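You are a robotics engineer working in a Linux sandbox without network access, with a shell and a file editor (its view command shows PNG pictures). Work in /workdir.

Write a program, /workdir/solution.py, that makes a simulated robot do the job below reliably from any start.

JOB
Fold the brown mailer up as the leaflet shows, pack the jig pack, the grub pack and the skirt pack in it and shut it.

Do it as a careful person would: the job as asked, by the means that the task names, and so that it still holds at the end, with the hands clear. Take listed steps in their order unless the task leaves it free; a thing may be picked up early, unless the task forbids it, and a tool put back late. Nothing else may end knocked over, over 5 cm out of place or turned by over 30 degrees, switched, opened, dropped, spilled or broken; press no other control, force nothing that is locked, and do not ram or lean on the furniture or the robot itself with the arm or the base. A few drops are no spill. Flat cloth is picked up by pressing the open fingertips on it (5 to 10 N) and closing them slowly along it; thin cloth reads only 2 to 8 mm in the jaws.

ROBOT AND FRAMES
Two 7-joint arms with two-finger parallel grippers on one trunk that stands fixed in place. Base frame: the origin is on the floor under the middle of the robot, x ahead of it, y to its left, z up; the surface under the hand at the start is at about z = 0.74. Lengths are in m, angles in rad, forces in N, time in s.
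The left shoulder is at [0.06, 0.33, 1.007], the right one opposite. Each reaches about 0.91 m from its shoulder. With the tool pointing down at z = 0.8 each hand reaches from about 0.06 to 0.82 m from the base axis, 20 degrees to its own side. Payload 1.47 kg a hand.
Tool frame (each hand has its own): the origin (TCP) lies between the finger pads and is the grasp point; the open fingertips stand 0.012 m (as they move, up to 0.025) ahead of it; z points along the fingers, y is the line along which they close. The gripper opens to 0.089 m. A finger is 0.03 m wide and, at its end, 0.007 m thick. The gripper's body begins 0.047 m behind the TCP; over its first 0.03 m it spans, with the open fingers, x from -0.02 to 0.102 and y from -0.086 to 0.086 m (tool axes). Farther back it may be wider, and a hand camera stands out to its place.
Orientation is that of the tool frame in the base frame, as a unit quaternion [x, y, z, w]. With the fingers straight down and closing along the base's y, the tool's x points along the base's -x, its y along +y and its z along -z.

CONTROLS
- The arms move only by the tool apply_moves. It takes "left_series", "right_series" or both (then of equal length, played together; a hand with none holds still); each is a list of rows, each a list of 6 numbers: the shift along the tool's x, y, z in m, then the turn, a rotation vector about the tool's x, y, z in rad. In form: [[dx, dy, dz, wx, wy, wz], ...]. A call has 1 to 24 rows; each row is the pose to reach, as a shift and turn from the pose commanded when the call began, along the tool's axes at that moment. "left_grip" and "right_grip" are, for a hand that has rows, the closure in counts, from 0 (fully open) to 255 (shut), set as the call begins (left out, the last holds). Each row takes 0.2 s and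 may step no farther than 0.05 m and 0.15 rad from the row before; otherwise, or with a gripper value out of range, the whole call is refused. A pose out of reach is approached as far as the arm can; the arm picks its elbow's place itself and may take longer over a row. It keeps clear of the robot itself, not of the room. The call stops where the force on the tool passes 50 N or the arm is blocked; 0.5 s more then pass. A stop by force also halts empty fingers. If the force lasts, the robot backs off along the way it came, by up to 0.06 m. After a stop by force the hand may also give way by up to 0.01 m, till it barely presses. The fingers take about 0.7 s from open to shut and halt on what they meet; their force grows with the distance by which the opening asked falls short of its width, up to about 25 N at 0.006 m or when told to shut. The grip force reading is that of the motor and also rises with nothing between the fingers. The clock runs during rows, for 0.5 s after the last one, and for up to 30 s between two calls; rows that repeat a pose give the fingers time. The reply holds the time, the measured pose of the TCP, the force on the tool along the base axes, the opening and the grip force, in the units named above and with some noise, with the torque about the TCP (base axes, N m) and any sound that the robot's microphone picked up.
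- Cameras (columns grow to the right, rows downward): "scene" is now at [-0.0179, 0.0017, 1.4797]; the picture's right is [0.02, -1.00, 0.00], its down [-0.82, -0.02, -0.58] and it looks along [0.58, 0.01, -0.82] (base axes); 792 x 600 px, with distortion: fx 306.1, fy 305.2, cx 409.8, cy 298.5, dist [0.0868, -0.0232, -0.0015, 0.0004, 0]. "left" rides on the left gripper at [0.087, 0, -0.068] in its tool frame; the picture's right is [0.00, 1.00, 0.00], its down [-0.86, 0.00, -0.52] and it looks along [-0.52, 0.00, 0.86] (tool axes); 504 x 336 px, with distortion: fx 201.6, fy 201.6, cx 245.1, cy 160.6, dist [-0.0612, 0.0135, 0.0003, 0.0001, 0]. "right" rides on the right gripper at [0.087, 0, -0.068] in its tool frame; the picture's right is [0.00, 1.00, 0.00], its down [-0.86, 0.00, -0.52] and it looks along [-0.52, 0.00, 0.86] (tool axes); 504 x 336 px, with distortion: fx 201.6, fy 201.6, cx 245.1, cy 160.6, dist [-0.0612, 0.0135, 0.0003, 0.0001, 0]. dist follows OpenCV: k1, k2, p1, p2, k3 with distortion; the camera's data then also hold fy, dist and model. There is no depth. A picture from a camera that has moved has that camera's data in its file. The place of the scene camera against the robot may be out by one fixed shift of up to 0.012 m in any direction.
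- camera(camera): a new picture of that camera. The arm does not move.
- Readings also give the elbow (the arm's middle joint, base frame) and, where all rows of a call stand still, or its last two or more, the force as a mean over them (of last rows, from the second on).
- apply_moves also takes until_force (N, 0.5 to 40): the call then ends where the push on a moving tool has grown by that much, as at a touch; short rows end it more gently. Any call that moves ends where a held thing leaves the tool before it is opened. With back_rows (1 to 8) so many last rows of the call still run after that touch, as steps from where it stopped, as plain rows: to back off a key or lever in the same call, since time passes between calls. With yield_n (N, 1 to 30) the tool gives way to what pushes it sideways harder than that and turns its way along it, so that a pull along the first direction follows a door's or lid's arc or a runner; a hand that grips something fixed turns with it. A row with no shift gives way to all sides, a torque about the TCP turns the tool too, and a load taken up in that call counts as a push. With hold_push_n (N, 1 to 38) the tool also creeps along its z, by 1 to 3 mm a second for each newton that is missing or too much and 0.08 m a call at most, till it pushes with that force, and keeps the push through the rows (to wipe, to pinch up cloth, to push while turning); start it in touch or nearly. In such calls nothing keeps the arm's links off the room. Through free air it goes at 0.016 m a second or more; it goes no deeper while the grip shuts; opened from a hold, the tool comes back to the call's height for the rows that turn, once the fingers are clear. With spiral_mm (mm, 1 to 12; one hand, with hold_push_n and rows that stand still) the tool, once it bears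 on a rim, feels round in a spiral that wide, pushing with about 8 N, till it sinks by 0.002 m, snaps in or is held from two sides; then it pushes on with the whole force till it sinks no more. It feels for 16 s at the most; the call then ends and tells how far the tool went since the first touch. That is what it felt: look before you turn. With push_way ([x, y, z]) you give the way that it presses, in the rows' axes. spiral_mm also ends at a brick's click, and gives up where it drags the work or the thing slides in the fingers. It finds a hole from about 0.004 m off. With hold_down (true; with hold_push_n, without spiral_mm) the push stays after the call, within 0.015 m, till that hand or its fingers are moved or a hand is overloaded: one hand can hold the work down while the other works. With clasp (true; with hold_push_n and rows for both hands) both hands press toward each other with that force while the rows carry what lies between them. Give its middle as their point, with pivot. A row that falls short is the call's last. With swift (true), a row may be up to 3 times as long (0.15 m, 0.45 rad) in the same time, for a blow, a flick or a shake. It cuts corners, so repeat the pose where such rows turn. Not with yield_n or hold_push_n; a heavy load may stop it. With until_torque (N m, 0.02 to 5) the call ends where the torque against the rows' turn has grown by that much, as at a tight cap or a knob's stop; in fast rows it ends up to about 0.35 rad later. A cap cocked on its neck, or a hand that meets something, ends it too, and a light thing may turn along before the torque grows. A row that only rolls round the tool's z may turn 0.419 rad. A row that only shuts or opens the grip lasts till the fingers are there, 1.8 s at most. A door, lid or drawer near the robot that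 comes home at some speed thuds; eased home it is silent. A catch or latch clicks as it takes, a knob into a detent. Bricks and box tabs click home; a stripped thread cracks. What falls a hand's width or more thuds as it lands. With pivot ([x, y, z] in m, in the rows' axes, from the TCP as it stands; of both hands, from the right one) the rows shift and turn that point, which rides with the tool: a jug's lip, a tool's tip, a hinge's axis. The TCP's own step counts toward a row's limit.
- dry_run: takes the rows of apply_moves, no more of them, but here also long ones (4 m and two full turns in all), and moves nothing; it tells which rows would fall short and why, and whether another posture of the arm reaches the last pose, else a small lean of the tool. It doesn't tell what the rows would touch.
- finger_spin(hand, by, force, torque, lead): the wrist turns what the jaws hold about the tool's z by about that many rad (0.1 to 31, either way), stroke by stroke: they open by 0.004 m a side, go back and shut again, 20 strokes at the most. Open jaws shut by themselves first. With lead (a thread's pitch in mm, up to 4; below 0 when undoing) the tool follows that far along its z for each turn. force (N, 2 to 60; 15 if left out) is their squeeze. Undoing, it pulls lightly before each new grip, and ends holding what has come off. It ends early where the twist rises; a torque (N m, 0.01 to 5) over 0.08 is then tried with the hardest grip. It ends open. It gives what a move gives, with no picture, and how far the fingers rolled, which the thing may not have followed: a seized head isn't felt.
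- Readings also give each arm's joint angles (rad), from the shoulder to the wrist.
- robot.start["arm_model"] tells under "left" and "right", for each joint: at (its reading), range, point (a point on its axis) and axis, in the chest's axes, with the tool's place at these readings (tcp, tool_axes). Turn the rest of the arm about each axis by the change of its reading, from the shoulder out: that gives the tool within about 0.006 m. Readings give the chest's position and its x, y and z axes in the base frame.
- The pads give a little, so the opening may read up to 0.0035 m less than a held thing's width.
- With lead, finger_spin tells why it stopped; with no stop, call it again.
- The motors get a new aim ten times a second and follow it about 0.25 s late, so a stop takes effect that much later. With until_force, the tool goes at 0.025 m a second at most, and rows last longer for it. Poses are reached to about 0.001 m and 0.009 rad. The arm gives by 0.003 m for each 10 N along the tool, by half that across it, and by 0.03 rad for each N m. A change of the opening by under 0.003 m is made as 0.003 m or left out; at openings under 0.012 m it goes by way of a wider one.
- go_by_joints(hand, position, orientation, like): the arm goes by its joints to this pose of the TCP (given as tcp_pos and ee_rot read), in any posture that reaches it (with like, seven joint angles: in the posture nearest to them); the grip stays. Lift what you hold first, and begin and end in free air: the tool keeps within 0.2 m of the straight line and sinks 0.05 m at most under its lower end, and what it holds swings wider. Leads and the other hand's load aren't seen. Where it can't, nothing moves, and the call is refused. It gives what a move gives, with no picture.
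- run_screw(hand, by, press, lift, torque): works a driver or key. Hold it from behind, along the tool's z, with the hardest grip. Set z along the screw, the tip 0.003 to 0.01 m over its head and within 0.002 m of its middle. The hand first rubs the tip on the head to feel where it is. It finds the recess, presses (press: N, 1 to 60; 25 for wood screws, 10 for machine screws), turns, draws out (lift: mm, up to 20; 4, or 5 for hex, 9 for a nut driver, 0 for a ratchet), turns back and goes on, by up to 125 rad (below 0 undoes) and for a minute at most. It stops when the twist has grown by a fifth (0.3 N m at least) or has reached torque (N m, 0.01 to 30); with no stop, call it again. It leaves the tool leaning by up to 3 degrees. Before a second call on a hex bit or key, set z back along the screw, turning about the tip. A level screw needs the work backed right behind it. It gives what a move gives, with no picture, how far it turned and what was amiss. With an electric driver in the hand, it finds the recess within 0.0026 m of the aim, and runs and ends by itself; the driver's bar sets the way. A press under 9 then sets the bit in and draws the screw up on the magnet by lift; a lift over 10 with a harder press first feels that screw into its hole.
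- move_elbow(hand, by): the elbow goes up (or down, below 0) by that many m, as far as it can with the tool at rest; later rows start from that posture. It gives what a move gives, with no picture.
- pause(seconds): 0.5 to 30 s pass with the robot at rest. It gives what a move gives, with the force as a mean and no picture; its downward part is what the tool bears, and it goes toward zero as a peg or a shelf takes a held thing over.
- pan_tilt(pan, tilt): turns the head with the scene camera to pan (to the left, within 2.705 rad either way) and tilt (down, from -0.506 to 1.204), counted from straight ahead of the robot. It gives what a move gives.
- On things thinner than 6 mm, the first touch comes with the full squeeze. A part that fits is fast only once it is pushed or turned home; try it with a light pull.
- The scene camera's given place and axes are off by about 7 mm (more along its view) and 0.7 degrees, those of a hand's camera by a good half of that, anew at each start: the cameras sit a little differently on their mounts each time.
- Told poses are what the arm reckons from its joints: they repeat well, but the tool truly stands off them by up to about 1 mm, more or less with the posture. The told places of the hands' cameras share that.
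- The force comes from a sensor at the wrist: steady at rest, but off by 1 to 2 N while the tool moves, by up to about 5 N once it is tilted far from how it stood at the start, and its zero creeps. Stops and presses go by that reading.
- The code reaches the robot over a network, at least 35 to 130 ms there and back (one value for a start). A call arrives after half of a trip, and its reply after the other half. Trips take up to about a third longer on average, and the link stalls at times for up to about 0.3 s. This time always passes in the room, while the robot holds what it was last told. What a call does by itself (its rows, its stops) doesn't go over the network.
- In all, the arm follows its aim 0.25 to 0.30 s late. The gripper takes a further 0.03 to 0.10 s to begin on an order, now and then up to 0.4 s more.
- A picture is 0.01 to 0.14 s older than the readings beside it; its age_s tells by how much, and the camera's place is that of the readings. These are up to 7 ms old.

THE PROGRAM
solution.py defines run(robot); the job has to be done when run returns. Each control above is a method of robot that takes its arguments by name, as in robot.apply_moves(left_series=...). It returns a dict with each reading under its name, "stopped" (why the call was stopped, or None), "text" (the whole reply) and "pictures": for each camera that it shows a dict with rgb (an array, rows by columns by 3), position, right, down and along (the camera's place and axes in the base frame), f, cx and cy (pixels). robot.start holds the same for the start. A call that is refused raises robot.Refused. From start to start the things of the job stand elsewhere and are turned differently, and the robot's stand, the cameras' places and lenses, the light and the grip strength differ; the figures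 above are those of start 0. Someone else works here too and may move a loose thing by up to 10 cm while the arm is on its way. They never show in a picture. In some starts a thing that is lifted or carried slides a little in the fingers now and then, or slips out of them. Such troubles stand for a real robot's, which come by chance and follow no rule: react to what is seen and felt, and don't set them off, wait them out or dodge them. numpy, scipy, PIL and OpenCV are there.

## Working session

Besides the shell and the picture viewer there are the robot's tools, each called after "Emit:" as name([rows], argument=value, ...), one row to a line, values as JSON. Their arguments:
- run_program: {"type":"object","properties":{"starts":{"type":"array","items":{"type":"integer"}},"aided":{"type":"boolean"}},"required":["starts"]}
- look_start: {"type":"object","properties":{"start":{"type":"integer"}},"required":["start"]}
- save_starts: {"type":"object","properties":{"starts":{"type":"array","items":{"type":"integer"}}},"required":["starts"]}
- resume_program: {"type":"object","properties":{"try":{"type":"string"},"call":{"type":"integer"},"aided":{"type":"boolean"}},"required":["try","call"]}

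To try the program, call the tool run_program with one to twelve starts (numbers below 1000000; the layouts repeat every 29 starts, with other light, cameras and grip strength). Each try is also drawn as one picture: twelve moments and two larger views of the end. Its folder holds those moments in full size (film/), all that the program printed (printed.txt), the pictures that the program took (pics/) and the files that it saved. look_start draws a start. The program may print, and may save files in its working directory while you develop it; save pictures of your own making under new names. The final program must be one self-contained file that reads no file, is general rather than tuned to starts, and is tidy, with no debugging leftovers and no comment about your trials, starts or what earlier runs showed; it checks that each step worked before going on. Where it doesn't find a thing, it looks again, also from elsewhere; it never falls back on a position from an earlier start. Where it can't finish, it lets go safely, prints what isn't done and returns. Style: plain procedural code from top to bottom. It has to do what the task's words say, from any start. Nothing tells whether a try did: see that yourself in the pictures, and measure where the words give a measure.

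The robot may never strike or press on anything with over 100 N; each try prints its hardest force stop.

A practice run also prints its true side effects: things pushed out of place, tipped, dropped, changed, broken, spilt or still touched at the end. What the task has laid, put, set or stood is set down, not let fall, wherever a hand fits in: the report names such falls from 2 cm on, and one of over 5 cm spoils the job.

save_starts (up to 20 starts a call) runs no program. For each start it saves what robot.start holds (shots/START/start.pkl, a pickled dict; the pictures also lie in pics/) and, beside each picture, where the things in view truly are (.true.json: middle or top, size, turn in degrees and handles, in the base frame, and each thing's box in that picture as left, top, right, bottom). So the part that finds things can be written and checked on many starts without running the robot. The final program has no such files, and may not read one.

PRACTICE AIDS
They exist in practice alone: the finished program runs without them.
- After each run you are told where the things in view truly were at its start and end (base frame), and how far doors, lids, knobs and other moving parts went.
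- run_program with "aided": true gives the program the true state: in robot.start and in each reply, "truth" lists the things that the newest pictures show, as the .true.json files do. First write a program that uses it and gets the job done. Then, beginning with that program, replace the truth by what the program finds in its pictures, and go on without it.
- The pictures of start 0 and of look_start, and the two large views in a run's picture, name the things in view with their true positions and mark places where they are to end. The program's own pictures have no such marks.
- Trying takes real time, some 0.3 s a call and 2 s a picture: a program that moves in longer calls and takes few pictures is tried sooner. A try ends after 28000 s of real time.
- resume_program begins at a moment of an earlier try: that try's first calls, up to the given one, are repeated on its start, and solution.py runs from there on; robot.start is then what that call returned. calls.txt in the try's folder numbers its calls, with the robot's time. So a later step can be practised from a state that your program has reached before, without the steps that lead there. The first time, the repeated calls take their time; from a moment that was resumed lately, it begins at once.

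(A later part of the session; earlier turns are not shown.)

```bash
cd /workdir; for d in runs/026*; do echo $d; cat $d/log.txt; done; cat runs/026_start1/calls.txt | cut -c1-200
```

```text
runs/026_start1
   NOTE #3 taken : 
16 ['BM', 'JP', 'I', 'GP', 'SP', 'LIW', 'RIW', 'LWT', 'RWT', 'LOW', 'LFE', 'OB', 'ROW', 'RFE', 'LBE', 'RBE']
 10.2 #4 begin brow(0.476, 0.17, 0.741, 0.0, 0) jig (0.393, -0.323, 0.76, 45.0, 0) grub(0.446, -0.263, 0.76, 48.0, 0) skir(0.499, -0.204, 0.76, 52.0, 0)
 16.6 #7 hold [-1.  -0.8  8.9] 
 18.1 #8 hold [-2.1 -0.5 21.5] 
 23.8 #11 table [-0.4 -1.4  4. ] [-0.0003  0.0002  0.0003] 
 26.5 #13 edge 0.0 [-0.15 -0.19  0.08] 
 28.0 #14 edge 0.003 [-2.1 -0.8  3.1] 
 29.4 #15 edge 0.006 [-2.8 -1.1  4.7] 
 30.9 #16 edge 0.009 [-2.2  0.1  3.8] 
 32.3 #17 edge 0.012 [-2.2  0.2  3.7] 
 33.8 #18 edge 0.015 [-2.2  0.4  4.1] 
 33.8 #18 SETBACK no edge was felt [-1.7  0.4 21.8] [-2.2  0.6  3.9] 
real 44 s
runs/026_start4
   NOTE #3 taken : 
16 ['BM', 'JP', 'I', 'GP', 'SP', 'RIW', 'LIW', 'RWT', 'RFE', 'LWT', 'ROW', 'LFE', 'LOW', 'OB', 'RBE', 'LBE']
 10.3 #4 begin brow(0.512, 0.138, 0.741, 0.0, 0) jig (0.586, -0.203, 0.76, 262.0, 0) grub(0.58, -0.283, 0.76, 265.0, 0) skir(0.573, -0.363, 0.76, 268.0, 0)
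 17.1 #7 hold [-1.8  0.7 10.5] 
 18.5 #8 hold [-2.6 -0.3 18.9] 
 24.3 #11 table [-1.  -1.   4.5] [0.0001 0.0002 0.0003] 
 27.1 #13 edge 0.0 [-0.22 -0.12  0.1 ] 
 28.6 #14 edge 0.003 [-2.5 -0.8  3.4] 
 30.1 #15 edge 0.006 [-3.1 -0.4  4.2] 
 31.6 #16 edge 0.0089 [-2.5  0.   4. ] 
 33.1 #17 edge 0.0119 [-2.5  0.2  3.8] 
 34.6 #18 edge 0.0149 [-2.4  0.3  3.6] 
 34.6 #18 SETBACK no edge was felt [-2.  -1.3 19. ] [-2.1  0.2  3.5] 
real 45 s
runs/026_start5
   NOTE #3 taken : 
16 ['BM', 'JP', 'I', 'GP', 'SP', 'LIW', 'LWT', 'RIW', 'LOW', 'RWT', 'ROW', 'LFE', 'OB', 'LBE', 'RFE', 'RBE']
 10.0 #4 begin brow(0.426, 0.17, 0.741, 0.0, 0) jig (0.594, -0.285, 0.76, 144.0, 0) grub(0.527, -0.242, 0.76, 147.0, 0) skir(0.46, -0.198, 0.76, 150.0, 0)
 16.2 #7 hold [-2.2 -0.8 12.8] 
 17.6 #8 hold [-1.6 -1.2 18.6] 
 23.1 #11 table [-0.5 -1.9  4.1] [ 0.0003 -0.0002  0.0001] 
 25.7 #13 edge 0.0 [-0.1 -0.4  0.5] 
 27.1 #14 edge 0.003 [-2.7 -0.5  0.7] 
 28.5 #15 edge 0.006 [-6.3 -1.6  1.8] 
 29.7 #16 edge 0.0068 [-6.9 -2.   2.3] 
   NOTE #17 stops so far : 1, the hardest at 50 N
   NOTE #17 stopped in row 5 (left hand) : the force on the tool passed its limit at 50 N (the readings are from after the stop); the commanded pose is now the measured one
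 31.3 #17 SETBACK stopped in row 5 (left hand): the force on the tool passed its limit at 50 N (the readings are from after the stop); the commanded pose is now the measured one [-0.3  0.3  1.8] [ 0.1  0.  -0.6] brow(0.427, 0.17, 0.741, 0.0, 0)
real 40 s
1 3.9 s go_by_joints
2 9.0 s go_by_joints
3 9.1 s camera
4 10.2 s pause
5 12.7 s apply_moves
6 14.5 s apply_moves
7 16.6 s apply_moves
8 18.1 s apply_moves
9 20.3 s apply_moves
10 22.4 s apply_moves
11 23.8 s apply_moves
12 24.7 s apply_moves
13 26.5 s apply_moves
14 28.0 s apply_moves
15 29.4 s apply_moves
16 30.9 s apply_moves
17 32.3 s apply_moves
18 33.8 s apply_moves
```

```bash
cd /workdir; stat -c '%y %n' runs/026*/log.txt runs/026*/solution.py runs/026*/film.png runs/026*/calls.txt; for d in runs/0{10,11,12,13,14,15,16,17,18,19,20,21,22,23,24}*; do echo "== $d $(wc -l < $d/calls.txt) $(ls $d)"; done | tr '\n' ' '
```

```text
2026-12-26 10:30:41.905967056 +0000 runs/026_start1/log.txt
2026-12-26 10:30:43.390922108 +0000 runs/026_start4/log.txt
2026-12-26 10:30:38.335644802 +0000 runs/026_start5/log.txt
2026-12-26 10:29:56.999614186 +0000 runs/026_start1/solution.py
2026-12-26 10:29:57.231900052 +0000 runs/026_start4/solution.py
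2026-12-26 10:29:57.607422901 +0000 runs/026_start5/solution.py
1970-01-01 00:00:00.000000000 +0000 runs/026_start1/film.png
1970-01-01 00:00:00.000000000 +0000 runs/026_start4/film.png
1970-01-01 00:00:00.000000000 +0000 runs/026_start5/film.png
1970-01-01 00:00:00.000000000 +0000 runs/026_start1/calls.txt
1970-01-01 00:00:00.000000000 +0000 runs/026_start4/calls.txt
1970-01-01 00:00:00.000000000 +0000 runs/026_start5/calls.txt
== runs/010_start1 109 calls.txt film film.png pics printed.txt solution.py == runs/011_start1 93 calls.txt film film.png pics printed.txt solution.py == runs/012_start1 78 calls.txt film film.png log.txt pics printed.txt solution.py == runs/013_start1 45 calls.txt film film.png log.txt pics printed.txt solution.py == runs/014_start1 43 calls.txt film film.png log.txt pics printed.txt solution.py == runs/015_start1 18 calls.txt film film.png log.txt pics printed.txt solution.py == runs/016_start1 21 calls.txt film film.png log.txt pics printed.txt solution.py == runs/017_start1 28 calls.txt film film.png log.txt pics printed.txt solution.py == runs/018_start1 39 calls.txt film film.png log.txt pics printed.txt solution.py == runs/019_start1 56 calls.txt film film.png log.txt pics printed.txt solution.py == runs/020_start1 78 calls.txt film film.png log.txt pics printed.txt solution.py == runs/021_start1 46 calls.txt film film.png log.txt pics printed.txt solution.py == runs/022_start1 91 calls.txt film film.png log.txt pics printed.txt solution.py == runs/023_start1 86 calls.txt film film.png log.txt pics printed.txt solution.py == runs/024_start1 128 calls.txt film film.png log.txt pics printed.txt solution.py 
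```

View /workdir/runs/026_start1/film.png

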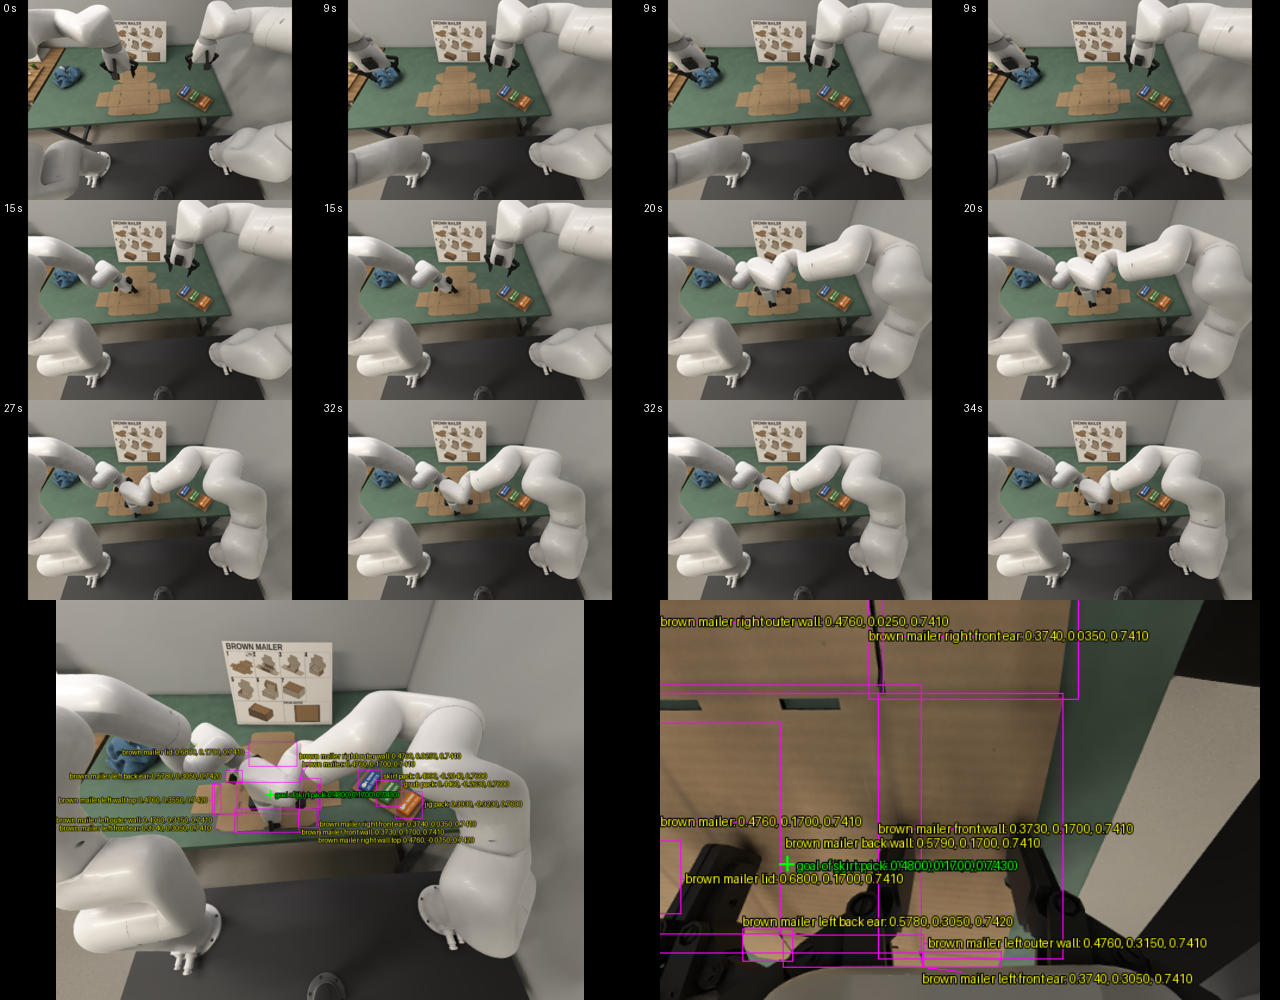

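```bash
cd /workdir; for n in 021 022 023 024; do echo "=== $n"; sed -n '/^def run/,$p' runs/${n}_start1/solution.py | cut -c1-220; grep -v '^REC' runs/${n}_start1/log.txt | cut -c1-170 | head -40; done
```

```text
=== 021
def run(robot):
    init(robot); t0=time.time()
    robot.camera(camera='scene'); S['last']=robot.pause(seconds=0.5)
    S['cmd']['left']=(meas('left')[0]+[0.003,0,-0.001],meas('left')[1])
    print(tr(),tip('left'),tip('right'),mf('left'))
    v=0.04
    Rl=frame([0.10,0,-1],[0,1,0])
    C=np.r_[tr()['pose'][0][:2],0.74]
    H=C+[-0.0665,v,0.0015]
    def off(w): return -0.023*Rl[:,2]+Rl[:,1]*w/2*np.sign(Rl[0,1])
    def pos(th,r=0.058):
        t=np.radians(th)
        if th>=85: return H+r*np.array([-np.cos(t),0,np.sin(t)])+[-0.0015,0,0]
        return H+np.array([-0.0735*np.cos(t)-0.0015,0,0.0735*np.sin(t)-0.012])
    W=[0.0544]
    def to(th,tag='',g=None):
        go('left',pos(th)+off(W[0]),Rl,step=0.006,rest=2,grip=g); a=tr().get('front wall'); f=mf('left'); t=np.radians(a)
        q=meas('left')[0]-off(W[0])-H
        if a<=85: q=0.0735*np.array([-np.cos(t),0,np.sin(t)])
        print(tag,th,q,f,a,'M',round(q[0]*f[2]-q[2]*f[0],3),tr().get('pose'),mf('right')); return a
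    def back(th):
        for d in (6,12,20,28,36,44,52,60,70):
            if to(th-d,'      back')>th-d+5 or abs(mf('left')[0])<0.4: break
        a=tr().get('front wall'); S['last']=robot.pause(seconds=3); print('   free',a,tr().get('front wall'),mf('left'))
    go('left',meas('left')[0]+[0.003,0,-0.001]+[0.009,0,0.009],step=0.004,rest=1); print(tr().get('front wall'),mf('left'))
    to(56); to(62); to(68)
    W[0]=0.0257; to(68,g=180)
    for th in (75,90,100,110,120,130,140):
        if to(th)<th-25: break
        if th in (90,120,140): back(th)
    S['last']=robot.pause(seconds=10); print(tr())
    print('real',time.time()-t0,S['last']['time_s'])
{'pose': ([0.479, 0.171, 0.741], -90.0, 0), 'front wall': 39.3, 'back wall': 0.0, 'left front ear': 0.0, 'left back ear': 0.0, 'left outer wall': 0.0, 'right back ear': 0
50.4 [-7.6  2.   3.2]
 56 [-0.0484  0.      0.0553] [-10.49   4.21   7.31] 48.8 M 0.226 ([0.479, 0.171, 0.741], -90.0, 0) [ 2.3   1.25 20.16]
 62 [-0.0417  0.      0.0605] [-11.74   5.85  10.32] 55.4 M 0.28 ([0.479, 0.171, 0.741], -90.0, 0) [ 2.53  1.31 20.03]
 68 [-0.0328  0.      0.0658] [-9.74  6.12 11.62] 63.5 M 0.26 ([0.479, 0.171, 0.741], -90.0, 0) [ 2.5   1.28 20.08]
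 68 [-0.0318  0.      0.0663] [-12.18   8.49  20.78] 64.4 M 0.147 ([0.479, 0.171, 0.741], -90.0, 0) [ 2.75  1.37 19.88]
 75 [-0.0222  0.      0.0701] [-10.68   8.09  21.31] 72.4 M 0.275 ([0.479, 0.171, 0.741], -90.0, 0) [ 2.71  1.27 19.95]
 90 [ 0.0006 -0.0007  0.0644] [-1.9  -0.11  4.2 ] 98.4 M 0.125 ([0.479, 0.171, 0.741], -90.0, 0) [ 2.21  0.94 20.43]
      back 84 [-0.0064 -0.0008  0.0665] [-2.26  0.35  4.71] 91.8 M 0.12 ([0.479, 0.171, 0.741], -90.0, 0) [ 2.2   0.93 20.47]
   free 91.8 91.7 [-2.15  0.47  4.92]
 100 [ 0.0115 -0.0012  0.0644] [-1.5   0.16  6.34] 97.1 M 0.17 ([0.479, 0.171, 0.741], -90.0, 0) [ 2.28  0.97 20.47]
 110 [ 0.0214 -0.0013  0.0615] [-1.1   0.23  6.15] 105.8 M 0.199 ([0.479, 0.171, 0.741], -90.0, 0) [ 2.25  0.95 20.49]
 120 [ 0.0291 -0.0014  0.056 ] [-4.6  -0.37  5.72] 114.5 M 0.424 ([0.479, 0.171, 0.741], -90.0, 0) [ 3.99  1.94 20.19]
      back 114 [ 0.025  -0.0012  0.0589] [-1.07 -0.96  4.16] 109.7 M 0.167 ([0.479, 0.171, 0.741], -90.0, 0) [ 2.41  0.82 20.49]
      back 108 [ 0.02   -0.0013  0.0618] [-0.38  1.09  5.22] 104.4 M 0.128 ([0.479, 0.171, 0.741], -90.0, 0) [ 2.28  0.67 20.45]
   free 104.4 104.4 [-0.32  1.12  5.36]
 130 [-0.0329  0.      0.0657] [-6.26 -0.74  1.68] 63.4 M 0.356 ([0.479, 0.171, 0.741], -90.0, 0) [ 4.67  2.41 19.78]
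{'pose': ([0.479, 0.171, 0.741], -90.0, 0), 'back wall': 0.0, 'front wall': 63.1, 'left front ear': 0.0, 'left outer wall': 0.0, 'left back ear': 0.0, 'right back ear': 0
real 49.17349600791931 83.9
=== 022
def run(robot):
    init(robot); t0=time.time()
    robot.camera(camera='left');robot.camera(camera='right');robot.camera(camera='scene'); S['last']=robot.pause(seconds=0.5)
    print(tr(),meas('left'),mf('left'),S['last']['left_width'])
    C=np.r_[tr()['pose'][0][:2],0.74]
    v=0.075
    H=C+[-0.0665,v,0.0015]
    go('left',meas('left')[0]+[-0.02,0,0.005],step=0.005,rest=2); print(tr().get('front wall'),mf('left'))
    go('left',meas('left')[0]+[-0.02,0,0.0],step=0.005,rest=2); print(tr().get('front wall'),mf('left'))
    go('left',meas('left')[0]+[-0.02,0,0.02],step=0.01,rest=2); print(tr().get('front wall'),mf('left'),defl('left'))
    S['cmd']['left']=meas('left')
    Rl=frame([0.45,-0.35,-0.85],[0,1,0])
    tipgo('left',H+[-0.085,0,0.085],Rl,grip=255)
    tipgo('left',H+[-0.085,0,0.03],Rl); print(tr().get('front wall'),mf('left'),defl('left'))
    def pos(th,r=0.055):
        t=np.radians(th); return H+r*np.array([-np.cos(t),0,np.sin(t)])+0.008*np.array([-np.sin(t),0,-np.cos(t)])
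    def to(th,tag=''):
        tipgo('left',pos(th),step=0.008,rest=2); a=tr().get('front wall'); f=mf('left')
        q=tip('left')-H
        print(tag,th,q,f,a,'M',round(q[0]*f[2]-q[2]*f[0],3),tr().get('pose'),mf('right')); return a
    def back(th):
        for d in (6,12,20,28,36,44,52,60,70,80):
            to(th-d,'      back')
            if np.linalg.norm(mf('left'))<0.5: break
        a=tr().get('front wall'); S['last']=robot.pause(seconds=3); print('   free',a,tr().get('front wall'),mf('left'))
    for th in (50,60,70,80,90,100,110,120,130,140,150):
        if to(th)<th-25: break
        if th in (110,130,150): back(th)
    S['last']=robot.pause(seconds=10); print(tr())
    print('real',time.time()-t0,S['last']['time_s'])
{'pose': ([0.479, 0.171, 0.741], -90.0, 0), 'front wall': 91.8, 'back wall': 0.0, 'left front ear': 0.0, 'left back ear': 0.0, 'left outer wall': 0.0, 'right back ear': 0
       [ 1.    ,  0.0086, -0.0023],
       [-0.0033,  0.1157, -0.9933]])) [-2.14  0.48  4.92] 0.0281
50.0 [-0.21  0.06 -0.04]
50.0 [-0.41  0.1   0.1 ]
50.0 [-0.51 -0.19 -0.05] [-0.001   0.0006 -0.0026 -0.      0.0028 -0.    ]
   NOTE left hand out of reach, approached as far as the arm can : row 4 (row 4: joint 4 at its end (1 is at the shoulder); short by 0.013 m and 0.122 rad)
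50.0 [-1.1  0.3 -0.5] [ 0.0003  0.0001 -0.0007 -0.0012  0.0014  0.0012]
 50 [-0.0415  0.0004  0.0362] [-1.24  0.37 -0.57] 58.3 M 0.069 ([0.479, 0.171, 0.741], -90.0, 0) [ 2.11  0.89 20.42]
 60 [-0.0347  0.0006  0.0428] [-1.55  0.08 -0.84] 65.9 M 0.095 ([0.479, 0.171, 0.741], -90.0, 0) [ 2.16  0.96 20.32]
 70 [-0.027   0.0002  0.0489] [-2.12 -0.2  -1.22] 74.5 M 0.137 ([0.479, 0.171, 0.741], -90.0, 0) [ 2.12  0.92 20.35]
 80 [-0.0178  0.0007  0.0527] [-2.4   0.84 -1.74] 83.2 M 0.157 ([0.479, 0.171, 0.741], -90.0, 0) [ 2.11  0.87 20.37]
 90 [-0.0084  0.0003  0.0543] [-3.83 -0.12 -1.78] 91.3 M 0.223 ([0.479, 0.171, 0.741], -90.0, 0) [ 2.13  0.97 20.33]
 100 [0.0008 0.0005 0.0549] [-4.29  0.84 -1.41] 99.4 M 0.235 ([0.479, 0.171, 0.741], -90.0, 0) [ 2.15  0.92 20.31]
 110 [0.0101 0.0002 0.0539] [-4.5   0.62 -1.34] 108.8 M 0.229 ([0.479, 0.171, 0.741], -90.0, 0) [ 2.11  0.95 20.31]
      back 104 [0.0052 0.0002 0.0554] [-3.7   0.66 -0.38] 104.0 M 0.203 ([0.479, 0.171, 0.741], -90.0, 0) [ 2.12  0.92 20.29]
      back 98 [-0.001   0.0004  0.0556] [-2.69  0.17  1.41] 97.7 M 0.148 ([0.479, 0.171, 0.741], -90.0, 0) [ 2.15  0.98 20.3 ]
      back 90 [-0.0083  0.0007  0.055 ] [-2.07  0.16  0.07] 91.5 M 0.113 ([0.479, 0.171, 0.741], -90.0, 0) [ 2.14  0.89 20.37]
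      back 82 [-0.0161  0.0003  0.053 ] [-2.18  0.24 -0.22] 84.5 M 0.119 ([0.479, 0.171, 0.741], -90.0, 0) [ 2.12  0.84 20.38]
      back 74 [-0.0231 -0.0002  0.0502] [-1.58  0.98 -0.18] 78.1 M 0.083 ([0.479, 0.171, 0.741], -90.0, 0) [ 2.07  0.88 20.42]
      back 66 [-0.0299  0.0002  0.0472] [-1.16  0.22 -0.01] 71.5 M 0.055 ([0.479, 0.171, 0.741], -90.0, 0) [ 2.06  0.89 20.47]
      back 58 [-0.0366 -0.0002  0.0418] [-1.38  0.47 -0.26] 63.7 M 0.067 ([0.479, 0.171, 0.741], -90.0, 0) [ 2.04  0.9  20.49]
      back 50 [-0.0413  0.0002  0.0371] [-0.52  0.58 -0.22] 58.6 M 0.028 ([0.479, 0.171, 0.741], -90.0, 0) [ 2.06  0.91 20.48]
      back 40 [-0.0477  0.0003  0.0286] [-0.49  0.69 -0.44] 57.6 M 0.035 ([0.479, 0.171, 0.741], -90.0, 0) [ 2.01  0.87 20.54]
      back 30 [-0.0514 -0.0003  0.0205] [-0.74  0.42 -0.02] 57.6 M 0.016 ([0.479, 0.171, 0.741], -90.0, 0) [ 1.97  0.86 20.57]
   free 57.6 57.6 [-0.65  0.4   0.13]
 120 [ 0.0194 -0.0002  0.0518] [-3.71  0.41 -0.28] 118.7 M 0.187 ([0.479, 0.171, 0.741], -90.0, 0) [ 2.02  0.85 20.49]
 130 [ 0.0287 -0.0004  0.0481] [-3.96  0.4   0.43] 128.6 M 0.203 ([0.479, 0.171, 0.741], -90.0, 0) [ 2.    0.85 20.5 ]
      back 124 [0.0237 0.0002 0.0503] [-1.89  0.09  2.45] 123.2 M 0.153 ([0.479, 0.171, 0.741], -90.0, 0) [ 1.94  0.87 20.55]
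      back 118 [0.0185 0.0002 0.0522] [-2.19  0.86  1.8 ] 117.9 M 0.147 ([0.479, 0.171, 0.741], -90.0, 0) [ 1.97  0.87 20.58]
      back 110 [0.0106 0.0008 0.0544] [-2.41  0.46  1.3 ] 109.5 M 0.145 ([0.479, 0.171, 0.741], -90.0, 0) [ 2.01  0.88 20.58]
      back 102 [0.0033 0.     0.0548] [-2.33  0.48  0.24] 102.3 M 0.128 ([0.479, 0.171, 0.741], -90.0, 0) [ 1.97  0.83 20.58]
      back 94 [-0.0043  0.0007  0.0552] [-1.83  0.67  0.27] 94.8 M 0.1 ([0.479, 0.171, 0.741], -90.0, 0) [ 1.97  0.83 20.58]
      back 86 [-0.0128 -0.0002  0.0544] [-1.3   0.57 -0.17] 87.8 M 0.073 ([0.479, 0.171, 0.741], -90.0, 0) [ 1.93  0.87 20.6 ]
      back 78 [-0.0195  0.0005  0.0515] [-1.56  0.43 -0.26] 81.5 M 0.085 ([0.479, 0.171, 0.741], -90.0, 0) [ 1.92  0.8  20.62]
      back 70 [-0.027  -0.0002  0.0487] [-0.93  0.35 -0.31] 74.5 M 0.054 ([0.479, 0.171, 0.741], -90.0, 0) [ 1.88  0.8  20.66]
      back 60 [-0.0341  0.0004  0.0436] [-0.95  0.03 -0.4 ] 68.7 M 0.055 ([0.479, 0.171, 0.741], -90.0, 0) [ 1.9   0.82 20.62]
      back 50 [-0.0415  0.0006  0.0368] [-0.93  0.39 -0.14] 68.7 M 0.04 ([0.479, 0.171, 0.741], -90.0, 0) [ 1.91  0.79 20.62]
   free 68.7 68.7 [-0.91  0.43  0.02]
   STOP stopped in row 12 (right hand): the force on the tool passed its limit at 50 N (the readings are fro
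=== 023
def run(robot):
    init(robot); t0=time.time()
    robot.camera(camera='scene'); S['last']=robot.pause(seconds=0.5)
    print(tr(),mf('left'))
    C=np.r_[tr()['pose'][0][:2],0.74]
    v=0.075
    H=C+[-0.0665,v,0.0015]
    Rl=frame([0.45,-0.35,-0.85],[0,1,0])
    def pos(th,r=0.055):
        t=np.radians(th); return H+r*np.array([-np.cos(t),0,np.sin(t)])+0.008*np.array([-np.sin(t),0,-np.cos(t)])
    S['cmd']['left']=(pos(130)-TIP*Rl[:,2],Rl)
    def to(th,tag='',step=0.008,r=0.055):
        tipgo('left',pos(th,r),step=step,rest=2); a=tr().get('front wall'); f=mf('left')
        q=tip('left')-H
        print(tag,th,q,f,a,tr().get('left front ear'),'M',round(q[0]*f[2]-q[2]*f[0],3),tr().get('pose'),mf('right')); return a
    for i in range(2):
        S['last']=robot.pause(seconds=30); print(tr().get('front wall'),mf('left'))
    to(95,step=0.015); to(55,step=0.015)
    for th in (90,120,133,138,143,148,153,158,163,168):
        to(th,r=0.055 if th<130 else 0.052)
        if S['last']['stopped']: break
    to(130,step=0.015);to(100,step=0.015); to(60,step=0.015)
    S['last']=robot.pause(seconds=20); print(tr())
    print('real',time.time()-t0,S['last']['time_s'])
{'pose': ([0.479, 0.171, 0.741], -90.0, 0), 'left front ear': -0.0, 'back wall': 0.0, 'front wall': 128.6, 'left outer wall': 0.0, 'left back ear': 0.0, 'right back ear':
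128.9 [-3.4   0.13  1.16]
128.9 [-2.22 -0.42  2.83]
 95 [-0.0036  0.      0.0547] [-1.75  0.72 -0.11] 95.4 0.0 M 0.096 ([0.479, 0.171, 0.741], -90.0, 0) [ 2.05  0.82 20.55]
 55 [-0.0382  0.0007  0.04  ] [-0.84  0.43 -0.12] 76.3 0.0 M 0.038 ([0.479, 0.171, 0.741], -90.0, 0) [ 1.93  0.83 20.61]
 90 [-0.0086  0.0006  0.0551] [-1.6   0.15 -0.36] 91.4 0.0 M 0.091 ([0.479, 0.171, 0.741], -90.0, 0) [ 1.91  0.83 20.62]
 120 [0.0202 0.0003 0.0514] [-2.98  0.27  0.1 ] 119.7 0.0 M 0.155 ([0.479, 0.171, 0.741], -90.0, 0) [ 1.9   0.87 20.6 ]
 133 [0.0292 0.0005 0.0441] [-1.75 -0.35  2.62] 131.5 0.0 M 0.154 ([0.479, 0.171, 0.741], -90.0, 0) [ 2.05  0.85 20.58]
 138 [0.0325 0.0005 0.0414] [-3.91  0.9   3.41] 135.5 -1.9 M 0.273 ([0.479, 0.171, 0.741], -90.0, 0) [ 2.12  0.91 20.49]
 143 [0.0347 0.0003 0.039 ] [-6.    0.57  5.17] 138.8 -7.5 M 0.413 ([0.479, 0.171, 0.741], -90.0, 0) [ 2.21  1.03 20.41]
 148 [0.0374 0.0003 0.036 ] [-8.54  2.09  7.99] 142.8 -16.5 M 0.606 ([0.479, 0.171, 0.741], -90.0, 0) [ 2.34  1.1  20.31]
 153 [0.0391 0.0004 0.0335] [-10.38   2.3   10.54] 146.3 -25.7 M 0.76 ([0.479, 0.171, 0.741], -90.0, 0) [ 2.41  1.16 20.26]
 158 [0.0414 0.0005 0.0303] [-12.86   3.54  13.42] 150.5 -39.6 M 0.946 ([0.479, 0.171, 0.741], -90.0, 0) [ 2.51  1.25 20.12]
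 163 [0.0441 0.0006 0.0251] [-10.07   2.69  10.15] 157.6 -65.1 M 0.7 ([0.479, 0.171, 0.741], -90.0, 0) [ 2.39  1.08 20.33]
 168 [0.0449 0.0003 0.0232] [-12.     3.34  14.01] 159.6 -70.2 M 0.907 ([0.479, 0.171, 0.741], -90.0, 0) [ 2.62  1.26 20.03]
 130 [0.0286 0.0007 0.0472] [-1.81  0.41  0.47] 129.0 -33.9 M 0.099 ([0.479, 0.171, 0.741], -90.0, 0) [ 2.1   0.75 20.58]
 100 [0.0011 0.0005 0.0551] [-1.1   0.32  0.01] 100.1 -33.9 M 0.061 ([0.479, 0.171, 0.741], -90.0, 0) [ 2.1   0.72 20.58]
 60 [-0.0347  0.0006  0.0431] [-0.81  0.77  0.38] 91.1 -33.9 M 0.022 ([0.479, 0.171, 0.741], -90.0, 0) [ 2.05  0.72 20.57]
{'pose': ([0.479, 0.171, 0.741], -90.0, 0), 'left front ear': -33.9, 'back wall': 0.0, 'front wall': 91.1, 'left outer wall': 0.0, 'left back ear': 0.0, 'right back ear':
real 153.70173716545105 205.3
=== 024
def run(robot):
    init(robot); t0=time.time()
    robot.camera(camera='scene'); S['last']=robot.pause(seconds=0.5)
    S['cmd']['left']=meas('left')
    C=np.r_[tr()['pose'][0][:2],0.74]
    # holder to the right half
    go('right',meas('right')[0]+[0,0,0.03]); S['cmd']['right']=meas('right')
    Rr=frame([0,0.5,-0.85],[0,1,0])
    tipgo('right',C+[0.0,-0.06,0.025],Rr); tipgo('right',C+[0,-0.06,0.011],Rr,step=0.005,rest=2); press3('right',20)
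    go('left',meas('left')[0]+[-0.01,0.03,0.10])
    Rl=frame([0,0,-1],[1,0,0])
    jump('left',C+[-0.125,0.125,0.14],Rl)
    robot.camera(camera='left');robot.camera(camera='scene')
    K=C+[-0.0665,0.105,0.035]
    def ear(a,r=0.043):
        a=np.radians(a); d=np.array([np.sin(a),np.cos(a),0]); n=np.array([np.cos(a),-np.sin(a),0])
        return K+r*d-n*(0.0015+max(0.016*abs(n[0])+0.007*abs(n[1]),0.008*abs(n[0])+0.02*abs(n[1])))
    tipgo('left',ear(-48)+[0,0,0.06]); tipgo('left',ear(-48))
    def show(tag): 
        t=tr(); print(tag,tip('left')-C,mf('left'),{k:v for k,v in t.items() if 'left' in k or k in('pose','front wall')},mf('right'),S['last']['left_width'])
    a0=-48
    for a in (0,40,80,120,150,165,175,150,120,90,60):
        path=[(ear(x)-TIP*Rl[:,2],Rl) for x in np.linspace(a0,a,int(abs(a-a0)/12)+2)[1:]]
        play({'left':path+[path[-1]]*2}); a0=a; show(a)
    tipgo('left',ear(60)+[0,0,0.07])
    # side flap
    Rl=frame([0,-0.1,-1],[1,0,0]); w=0.037
    def tcp(p,R,w,side): return p-tipz(w)*R[:,2]-side*w/2*R[:,1]*np.sign(R[1,1])
    def tg(p,R=Rl,w=w,side=1,**kw):
        go('left',tcp(C+p,R,w,side),R,grip=counts(w),**kw); return meas('left')[0]-tcp(C,R,w,side)
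    tg([0,0.265,0.10]); tg([0,0.265,0.015],rest=1)
    m=tg([0,0.265,-0.0012],step=0.006,rest=2); print(m,mf('left'))
    z=m[2]+0.0002
    tg([0,0.265,z])
    for v in (0.260,0.258,0.257,0.256,0.255):
        m=tg([0,v,z],step=0.002,rest=1); print(m,mf('left'))
        if mf('left')[1]>3.5: break
    L=v-0.108
    for th in (4,8,14,20,30,40):
        t=np.radians(th); m=tg([0,0.108+(L-0.001*min(1,th/14))*np.cos(t),z+L*np.sin(t)],step=0.008,rest=1); show(th)
    if tr().get('left outer wall',0)<10: return
    for th,d in ((55,0.008),(70,0.016),(88,0.02)):
        t=np.radians(th); m=tg([0,0.1095+0.15*np.cos(t),0.15*np.sin(t)-d],step=0.012,rest=2); show(th)
    for ph in (15,30,45,60,80):
        t=np.radians(ph); R=frame([0,-0.1-0.3*ph/80,-1],[1,0,0])
        m=tg([0,0.1065-0.057*np.sin(t)+0.0015*np.cos(t),0.078+0.057*np.cos(t)+0.0015*np.sin(t)],R,step=0.012,rest=2); show(('roll',ph))
    robot.camera(camera='left');robot.camera(camera='right');robot.camera(camera='scene')
    print('real',time.time()-t0,S['last']['time_s'],S['cmd'])
jump left [ 0.1149 -0.4874  0.      2.7659  0.0001  0.8631  0.1149] 0.0001 [0.113, -0.483, 0.003, 2.761, 0.0, 0.866, 0.117] [ 0.0002 -0.0002  0.    ]
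0 [-0.0838  0.1487  0.0349] [-0.08  0.59  0.16] {'pose': ([0.478, 0.171, 0.741], -90.0, 0), 'left front ear': -1.4, 'front wall': 90.9, 'left outer wall': 0.0, 'left wall
40 [-0.0552  0.1513  0.0353] [-0.76  0.73  0.44] {'pose': ([0.478, 0.171, 0.741], -90.0, 0), 'left front ear': 33.1, 'left outer wall': 0.0, 'left wall top': -0.0, 'front
80 [-0.0285  0.1345  0.0354] [-0.75  1.39  0.01] {'pose': ([0.48, 0.17, 0.741], -91.0, 0), 'left front ear': 68.6, 'left outer wall': -0.0, 'left wall top': 0.1, 'front w
120 [-0.0185  0.1039  0.0358] [0.28 1.45 0.45] {'pose': ([0.48, 0.17, 0.741], -91.0, 0), 'left front ear': 112.5, 'left outer wall': -0.0, 'front wall': 91.8, 'left wall 
150 [-0.0289  0.0769  0.0355] [0.56 1.13 0.92] {'pose': ([0.48, 0.17, 0.741], -91.0, 0), 'left front ear': 146.7, 'front wall': 84.5, 'left outer wall': -0.0, 'left wall 
165 [-0.0371  0.0679  0.0354] [1.04 0.9  0.5 ] {'pose': ([0.48, 0.17, 0.741], -91.0, 0), 'left front ear': 159.4, 'front wall': 81.6, 'left outer wall': -0.0, 'left wall 
175 [-0.0454  0.0637  0.0349] [0.84 0.68 0.12] {'pose': ([0.48, 0.17, 0.741], -91.0, 0), 'left front ear': 170.4, 'front wall': 81.6, 'left outer wall': -0.0, 'left wall 
150 [-0.0289  0.0775  0.0355] [ 0.92  0.63 -0.09] {'pose': ([0.48, 0.17, 0.741], -91.0, 0), 'left front ear': 144.3, 'front wall': 81.6, 'left outer wall': -0.0, 'left wa
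120 [-0.0176  0.1035  0.0349] [ 0.15  0.48 -0.04] {'pose': ([0.48, 0.17, 0.741], -91.0, 0), 'left front ear': 108.7, 'left outer wall': -0.0, 'left wall top': 0.1, 'front
90 [-0.024   0.1262  0.0349] [0.02 0.41 0.44] {'pose': ([0.48, 0.17, 0.741], -91.0, 0), 'left front ear': 90.5, 'left outer wall': -0.0, 'left wall top': 0.1, 'front wall
60 [-0.0412  0.1462  0.0353] [0.25 0.21 0.24] {'pose': ([0.48, 0.17, 0.741], -91.0, 0), 'left front ear': 90.5, 'left outer wall': -0.0, 'left wall top': 0.1, 'front wall
[0.     0.2655 0.0005] [-0.94  0.04  2.65]
[-0.0004  0.2601  0.0008] [0.4 0.3 0.2]
[-0.0007  0.258   0.001 ] [0.3 0.5 0.2]
[-0.0002  0.2575  0.0012] [-0.8  1.9  0.3]
[-0.0002  0.2572  0.0015] [0.2 3.1 0.1]
[-0.0002  0.257   0.0016] [-0.1  4.8  0. ]
4 [-0.0004  0.238   0.0135] [-0.2  4.1  0.2] {'pose': ([0.48, 0.17, 0.741], -91.0, 0), 'left inner wall': 1.9, 'left wall top': 2.0, 'front wall': 81.6, 'left outer wall'
8 [-0.0003  0.2363  0.0236] [-0.1  4.   0.2] {'pose': ([0.48, 0.17, 0.741], -91.0, 0), 'left inner wall': 3.9, 'left wall top': 4.1, 'front wall': 81.6, 'left outer wall'
14 [-0.0006  0.2325  0.0386] [0.1 4.  0.6] {'pose': ([0.48, 0.17, 0.741], -91.0, 0), 'left inner wall': 7.0, 'left wall top': 7.4, 'front wall': 81.6, 'left outer wall': 
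20 [-0.0003  0.2278  0.0534] [0.4 3.1 0.6] {'pose': ([0.48, 0.17, 0.741], -91.0, 0), 'left inner wall': 8.1, 'left wall top': 8.7, 'front wall': 81.6, 'left outer wall': 
30 [-0.0003  0.2161  0.0766] [-0.1  0.6  0.5] {'pose': ([0.48, 0.17, 0.741], -91.0, 0), 'left inner wall': 0.7, 'front wall': 81.6, 'left wall top': 0.4, 'left outer wall
40 [-0.0004  0.2014  0.0975] [ 0.1  0.4 -0.1] {'pose': ([0.48, 0.17, 0.741], -91.0, 0), 'front wall': 81.6, 'left inner wall': 0.7, 'left wall top': 0.4, 'left front ear'
```

```bash
cd /workdir; for n in 020; do echo "=== $n"; sed -n '/^def run/,$p' runs/${n}_start1/solution.py | cut -c1-220; grep -v '^REC' runs/${n}_start1/log.txt | cut -c1-150 | head -40; done; tail -5 runs/024_start1/log.txt | cut -c1-400; grep -A3 '^def tipz\|^def counts' runs/024_start1/solution.py | head
```

```text
=== 020
def run(robot):
    init(robot); t0=time.time()
    robot.camera(camera='scene'); S['last']=robot.pause(seconds=0.5)
    print(tr(),tip('left'),tip('right'))
    v=0.05
    Rl=frame([0,0,-1],[0,1,0])
    C=np.r_[tr()['pose'][0][:2],0.74]
    H=C+[-0.0665,v,0.0015]
    go('left',meas('left')[0]+[-0.03,0,0.02])
    tipgo('left',H+[-0.085,0,0.06],Rl,grip=255)
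    tipgo('left',H+[-0.085,0,0.015],Rl)
    def pos(th,r=0.055):
        t=np.radians(th)
        if th>90: return H+r*np.array([-np.cos(t),0,np.sin(t)])+[-0.0075,0,0]
        return H+np.array([-0.0735*np.cos(t)-0.0075,0,0.0735*np.sin(t)-0.012])
    def to(th,tag=''):
        tipgo('left',pos(th),step=0.015,rest=2); a=tr().get('front wall'); f=mf('left'); t=np.radians(a)
        q=tip('left')-H+[0.006,0,0]
        if th<=90: q=0.0735*np.array([-np.cos(t),0,np.sin(t)])
        print(tag,th,q,f,a,'M',round(q[0]*f[2]-q[2]*f[0],3),tr().get('pose')); return a
    def back(th):
        for d in (8,16,24,32,40,50,60):
            if to(th-d,'      back')>th-d+5: break
        a=tr().get('front wall'); S['last']=robot.pause(seconds=3); print('   free',a,tr().get('front wall'),mf('left'))
    for th in (35,50,60,70,80,90,100,110,120,130,140):
        to(th)
        if th in (70,90,120,140): back(th)
    S['last']=robot.pause(seconds=10); print(tr())
    print('real',time.time()-t0,S['last']['time_s'])
{'pose': ([0.479, 0.171, 0.741], -90.0, 0), 'back wall': 0.0, 'front wall': 25.3, 'left front ear': 0.0, 'left back ear': 0.0, 'left outer wall': 0.0,
   STOP stopped in row 4 (right hand): the force on the tool passed its limit at 50 N (the readings are from
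 35 [-0.0633  0.      0.0373] [-11.14  -0.23   5.21] 30.5 M 0.086 ([0.48, 0.171, 0.741], -91.0, 0)
 50 [-0.066   0.      0.0323] [0.04 0.24 0.28] 26.1 M -0.02 ([0.481, 0.172, 0.741], -91.0, 0)
 60 [-0.066   0.      0.0323] [0.07 0.11 0.05] 26.1 M -0.006 ([0.481, 0.172, 0.741], -91.0, 0)
 70 [-0.066   0.      0.0323] [-0.07  0.2   0.03] 26.1 M 0.0 ([0.481, 0.172, 0.741], -91.0, 0)
      back 62 [-0.066   0.      0.0323] [-0.33  0.26 -0.21] 26.1 M 0.025 ([0.481, 0.172, 0.741], -91.0, 0)
      back 54 [-0.066   0.      0.0323] [ 0.15  0.18 -0.2 ] 26.1 M 0.008 ([0.481, 0.172, 0.741], -91.0, 0)
      back 46 [-0.066   0.      0.0323] [-0.21  0.21 -0.07] 26.1 M 0.011 ([0.481, 0.172, 0.741], -91.0, 0)
      back 38 [-0.066   0.      0.0323] [0.04 0.19 0.01] 26.1 M -0.002 ([0.481, 0.172, 0.741], -91.0, 0)
      back 30 [-0.0696  0.      0.0237] [0.   0.25 0.17] 18.8 M -0.012 ([0.481, 0.172, 0.741], -91.0, 0)
      back 20 [-0.0709  0.      0.0194] [-0.19  0.25  0.52] 15.3 M -0.033 ([0.481, 0.172, 0.741], -91.0, 0)
      back 10 [-0.0731  0.      0.0074] [0.73 0.16 1.16] 5.8 M -0.09 ([0.481, 0.172, 0.741], -91.0, 0)
   free 5.8 5.8 [0.61 0.15 1.14]
 80 [-0.0677  0.      0.0287] [0.18 0.39 0.23] 23.0 M -0.021 ([0.502, 0.17, 0.741], -93.0, 0)
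 90 [-0.0677  0.      0.0287] [-0.04  0.25 -0.3 ] 23.0 M 0.021 ([0.502, 0.17, 0.741], -93.0, 0)
      back 82 [-0.0677  0.      0.0287] [-0.24  0.05  0.1 ] 23.0 M 0.0 ([0.502, 0.17, 0.741], -93.0, 0)
      back 74 [-0.0677  0.      0.0287] [-0.21  0.17  0.22] 23.0 M -0.009 ([0.502, 0.17, 0.741], -93.0, 0)
      back 66 [-0.0677  0.      0.0287] [-0.17  0.62  0.2 ] 23.0 M -0.009 ([0.502, 0.17, 0.741], -93.0, 0)
      back 58 [-0.0677  0.      0.0287] [-0.19  0.26 -0.17] 23.0 M 0.017 ([0.502, 0.17, 0.741], -93.0, 0)
      back 50 [-0.0677  0.      0.0287] [-0.01  0.25  0.  ] 23.0 M 0.0 ([0.502, 0.17, 0.741], -93.0, 0)
      back 40 [-0.0677  0.      0.0287] [ 0.09 -0.06 -0.12] 23.0 M 0.006 ([0.502, 0.17, 0.741], -93.0, 0)
      back 30 [-0.0677  0.      0.0287] [0.   0.39 0.27] 23.0 M -0.018 ([0.502, 0.17, 0.741], -93.0, 0)
   free 23.0 23.0 [0.12 0.42 0.44]
 100 [0.008  0.0001 0.0534] [0.3  0.55 0.05] 23.0 M -0.016 ([0.502, 0.17, 0.741], -93.0, 0)
 110 [ 0.0169 -0.0009  0.0515] [0.23 0.28 0.26] 23.0 M -0.007 ([0.502, 0.17, 0.741], -93.0, 0)
 120 [ 0.0264 -0.0006  0.0473] [0.04 0.35 0.23] 23.0 M 0.004 ([0.502, 0.17, 0.741], -93.0, 0)
      back 112 [ 0.0187 -0.0008  0.0509] [-0.17  0.37 -0.04] 23.0 M 0.008 ([0.502, 0.17, 0.741], -93.0, 0)
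      back 104 [ 0.0117 -0.0003  0.053 ] [-0.16  0.23  0.21] 23.0 M 0.011 ([0.502, 0.17, 0.741], -93.0, 0)
      back 96 [ 0.0043 -0.0006  0.0543] [-0.02  0.42 -0.06] 23.0 M 0.001 ([0.502, 0.17, 0.741], -93.0, 0)
      back 88 [-0.0677  0.      0.0287] [-0.15  0.39  0.3 ] 23.0 M -0.016 ([0.502, 0.17, 0.741], -93.0, 0)
      back 80 [-0.0677  0.      0.0287] [-0.32  0.53 -0.02] 23.0 M 0.011 ([0.502, 0.17, 0.741], -93.0, 0)
      back 70 [-0.0677  0.      0.0287] [0.07 0.1  0.15] 23.0 M -0.012 ([0.502, 0.17, 0.741], -93.0, 0)
      back 60 [-0.0677  0.      0.0287] [-0.09  0.11  0.09] 23.0 M -0.004 ([0.502, 0.17, 0.741], -93.0, 0)
   free 23.0 23.0 [0.02 0.15 0.25]
 130 [ 0.034  -0.0007  0.0413] [ 0.21  0.36 -0.1 ] 23.0 M -0.012 ([0.502, 0.17, 0.741], -93.0, 0)
 140 [ 0.0403 -0.0004  0.0352] [-0.18  0.44 -0.04] 23.0 M 0.005 ([0.502, 0.17, 0.741], -93.0, 0)
      back 132 [ 0.0354 -0.0009  0.041 ] [-0.28  0.12 -0.09] 23.0 M 0.008 ([0.502, 0.17, 0.741], -93.0, 0)
      back 124 [ 0.0293 -0.0004  0.0452] [-0.33  0.5   0.36] 23.0 M 0.025 ([0.502, 0.17, 0.741], -93.0, 0)
      back 116 [ 0.0226 -0.0005  0.0489] [-0.29  0.37  0.23] 23.0 M 0.019 ([0.502, 0.17, 0.741], -93.0, 0)
8 [-0.0003  0.2363  0.0236] [-0.1  4.   0.2] {'pose': ([0.48, 0.17, 0.741], -91.0, 0), 'left inner wall': 3.9, 'left wall top': 4.1, 'front wall': 81.6, 'left outer wall': 4.0, 'left front ear': 90.5, 'left back ear': 0.0} [ 0.5  0.1 18. ] 0.0376
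14 [-0.0006  0.2325  0.0386] [0.1 4.  0.6] {'pose': ([0.48, 0.17, 0.741], -91.0, 0), 'left inner wall': 7.0, 'left wall top': 7.4, 'front wall': 81.6, 'left outer wall': 6.8, 'left front ear': 90.5, 'left back ear': 0.0} [ 0.4  0.  18.1] 0.0376
20 [-0.0003  0.2278  0.0534] [0.4 3.1 0.6] {'pose': ([0.48, 0.17, 0.741], -91.0, 0), 'left inner wall': 8.1, 'left wall top': 8.7, 'front wall': 81.6, 'left outer wall': 11.5, 'left front ear': 90.5, 'left back ear': 0.0} [ 0.5  0.2 17.9] 0.0372
30 [-0.0003  0.2161  0.0766] [-0.1  0.6  0.5] {'pose': ([0.48, 0.17, 0.741], -91.0, 0), 'left inner wall': 0.7, 'front wall': 81.6, 'left wall top': 0.4, 'left outer wall': 0.6, 'left front ear': 90.5, 'left back ear': 0.0} [ 0.4  0.1 18.1] 0.0367
40 [-0.0004  0.2014  0.0975] [ 0.1  0.4 -0.1] {'pose': ([0.48, 0.17, 0.741], -91.0, 0), 'front wall': 81.6, 'left inner wall': 0.7, 'left wall top': 0.4, 'left front ear': 90.5, 'left outer wall': 0.6, 'left back ear': 0.0} [ 0.3  0.  17.9] 0.0367
def tipz(w):
    s=(w/2+0.026-0.035)/0.055
    return 0.0591+0.055*np.sqrt(1-s*s)+0.061-0.150
def counts(w): return int(np.interp(w,[0,0.0024,0.0056,0.0095,0.0156,0.0257,0.0367,0.0467,0.0576,0.0677,0.0789,0.0888],[255,250,240,230,210,180,150,120,90,60,30,0]))
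def run(robot):
    init(robot); t0=time.time()
    robot.camera(camera='scene'); S['last']=robot.pause(seconds=0.5)
```

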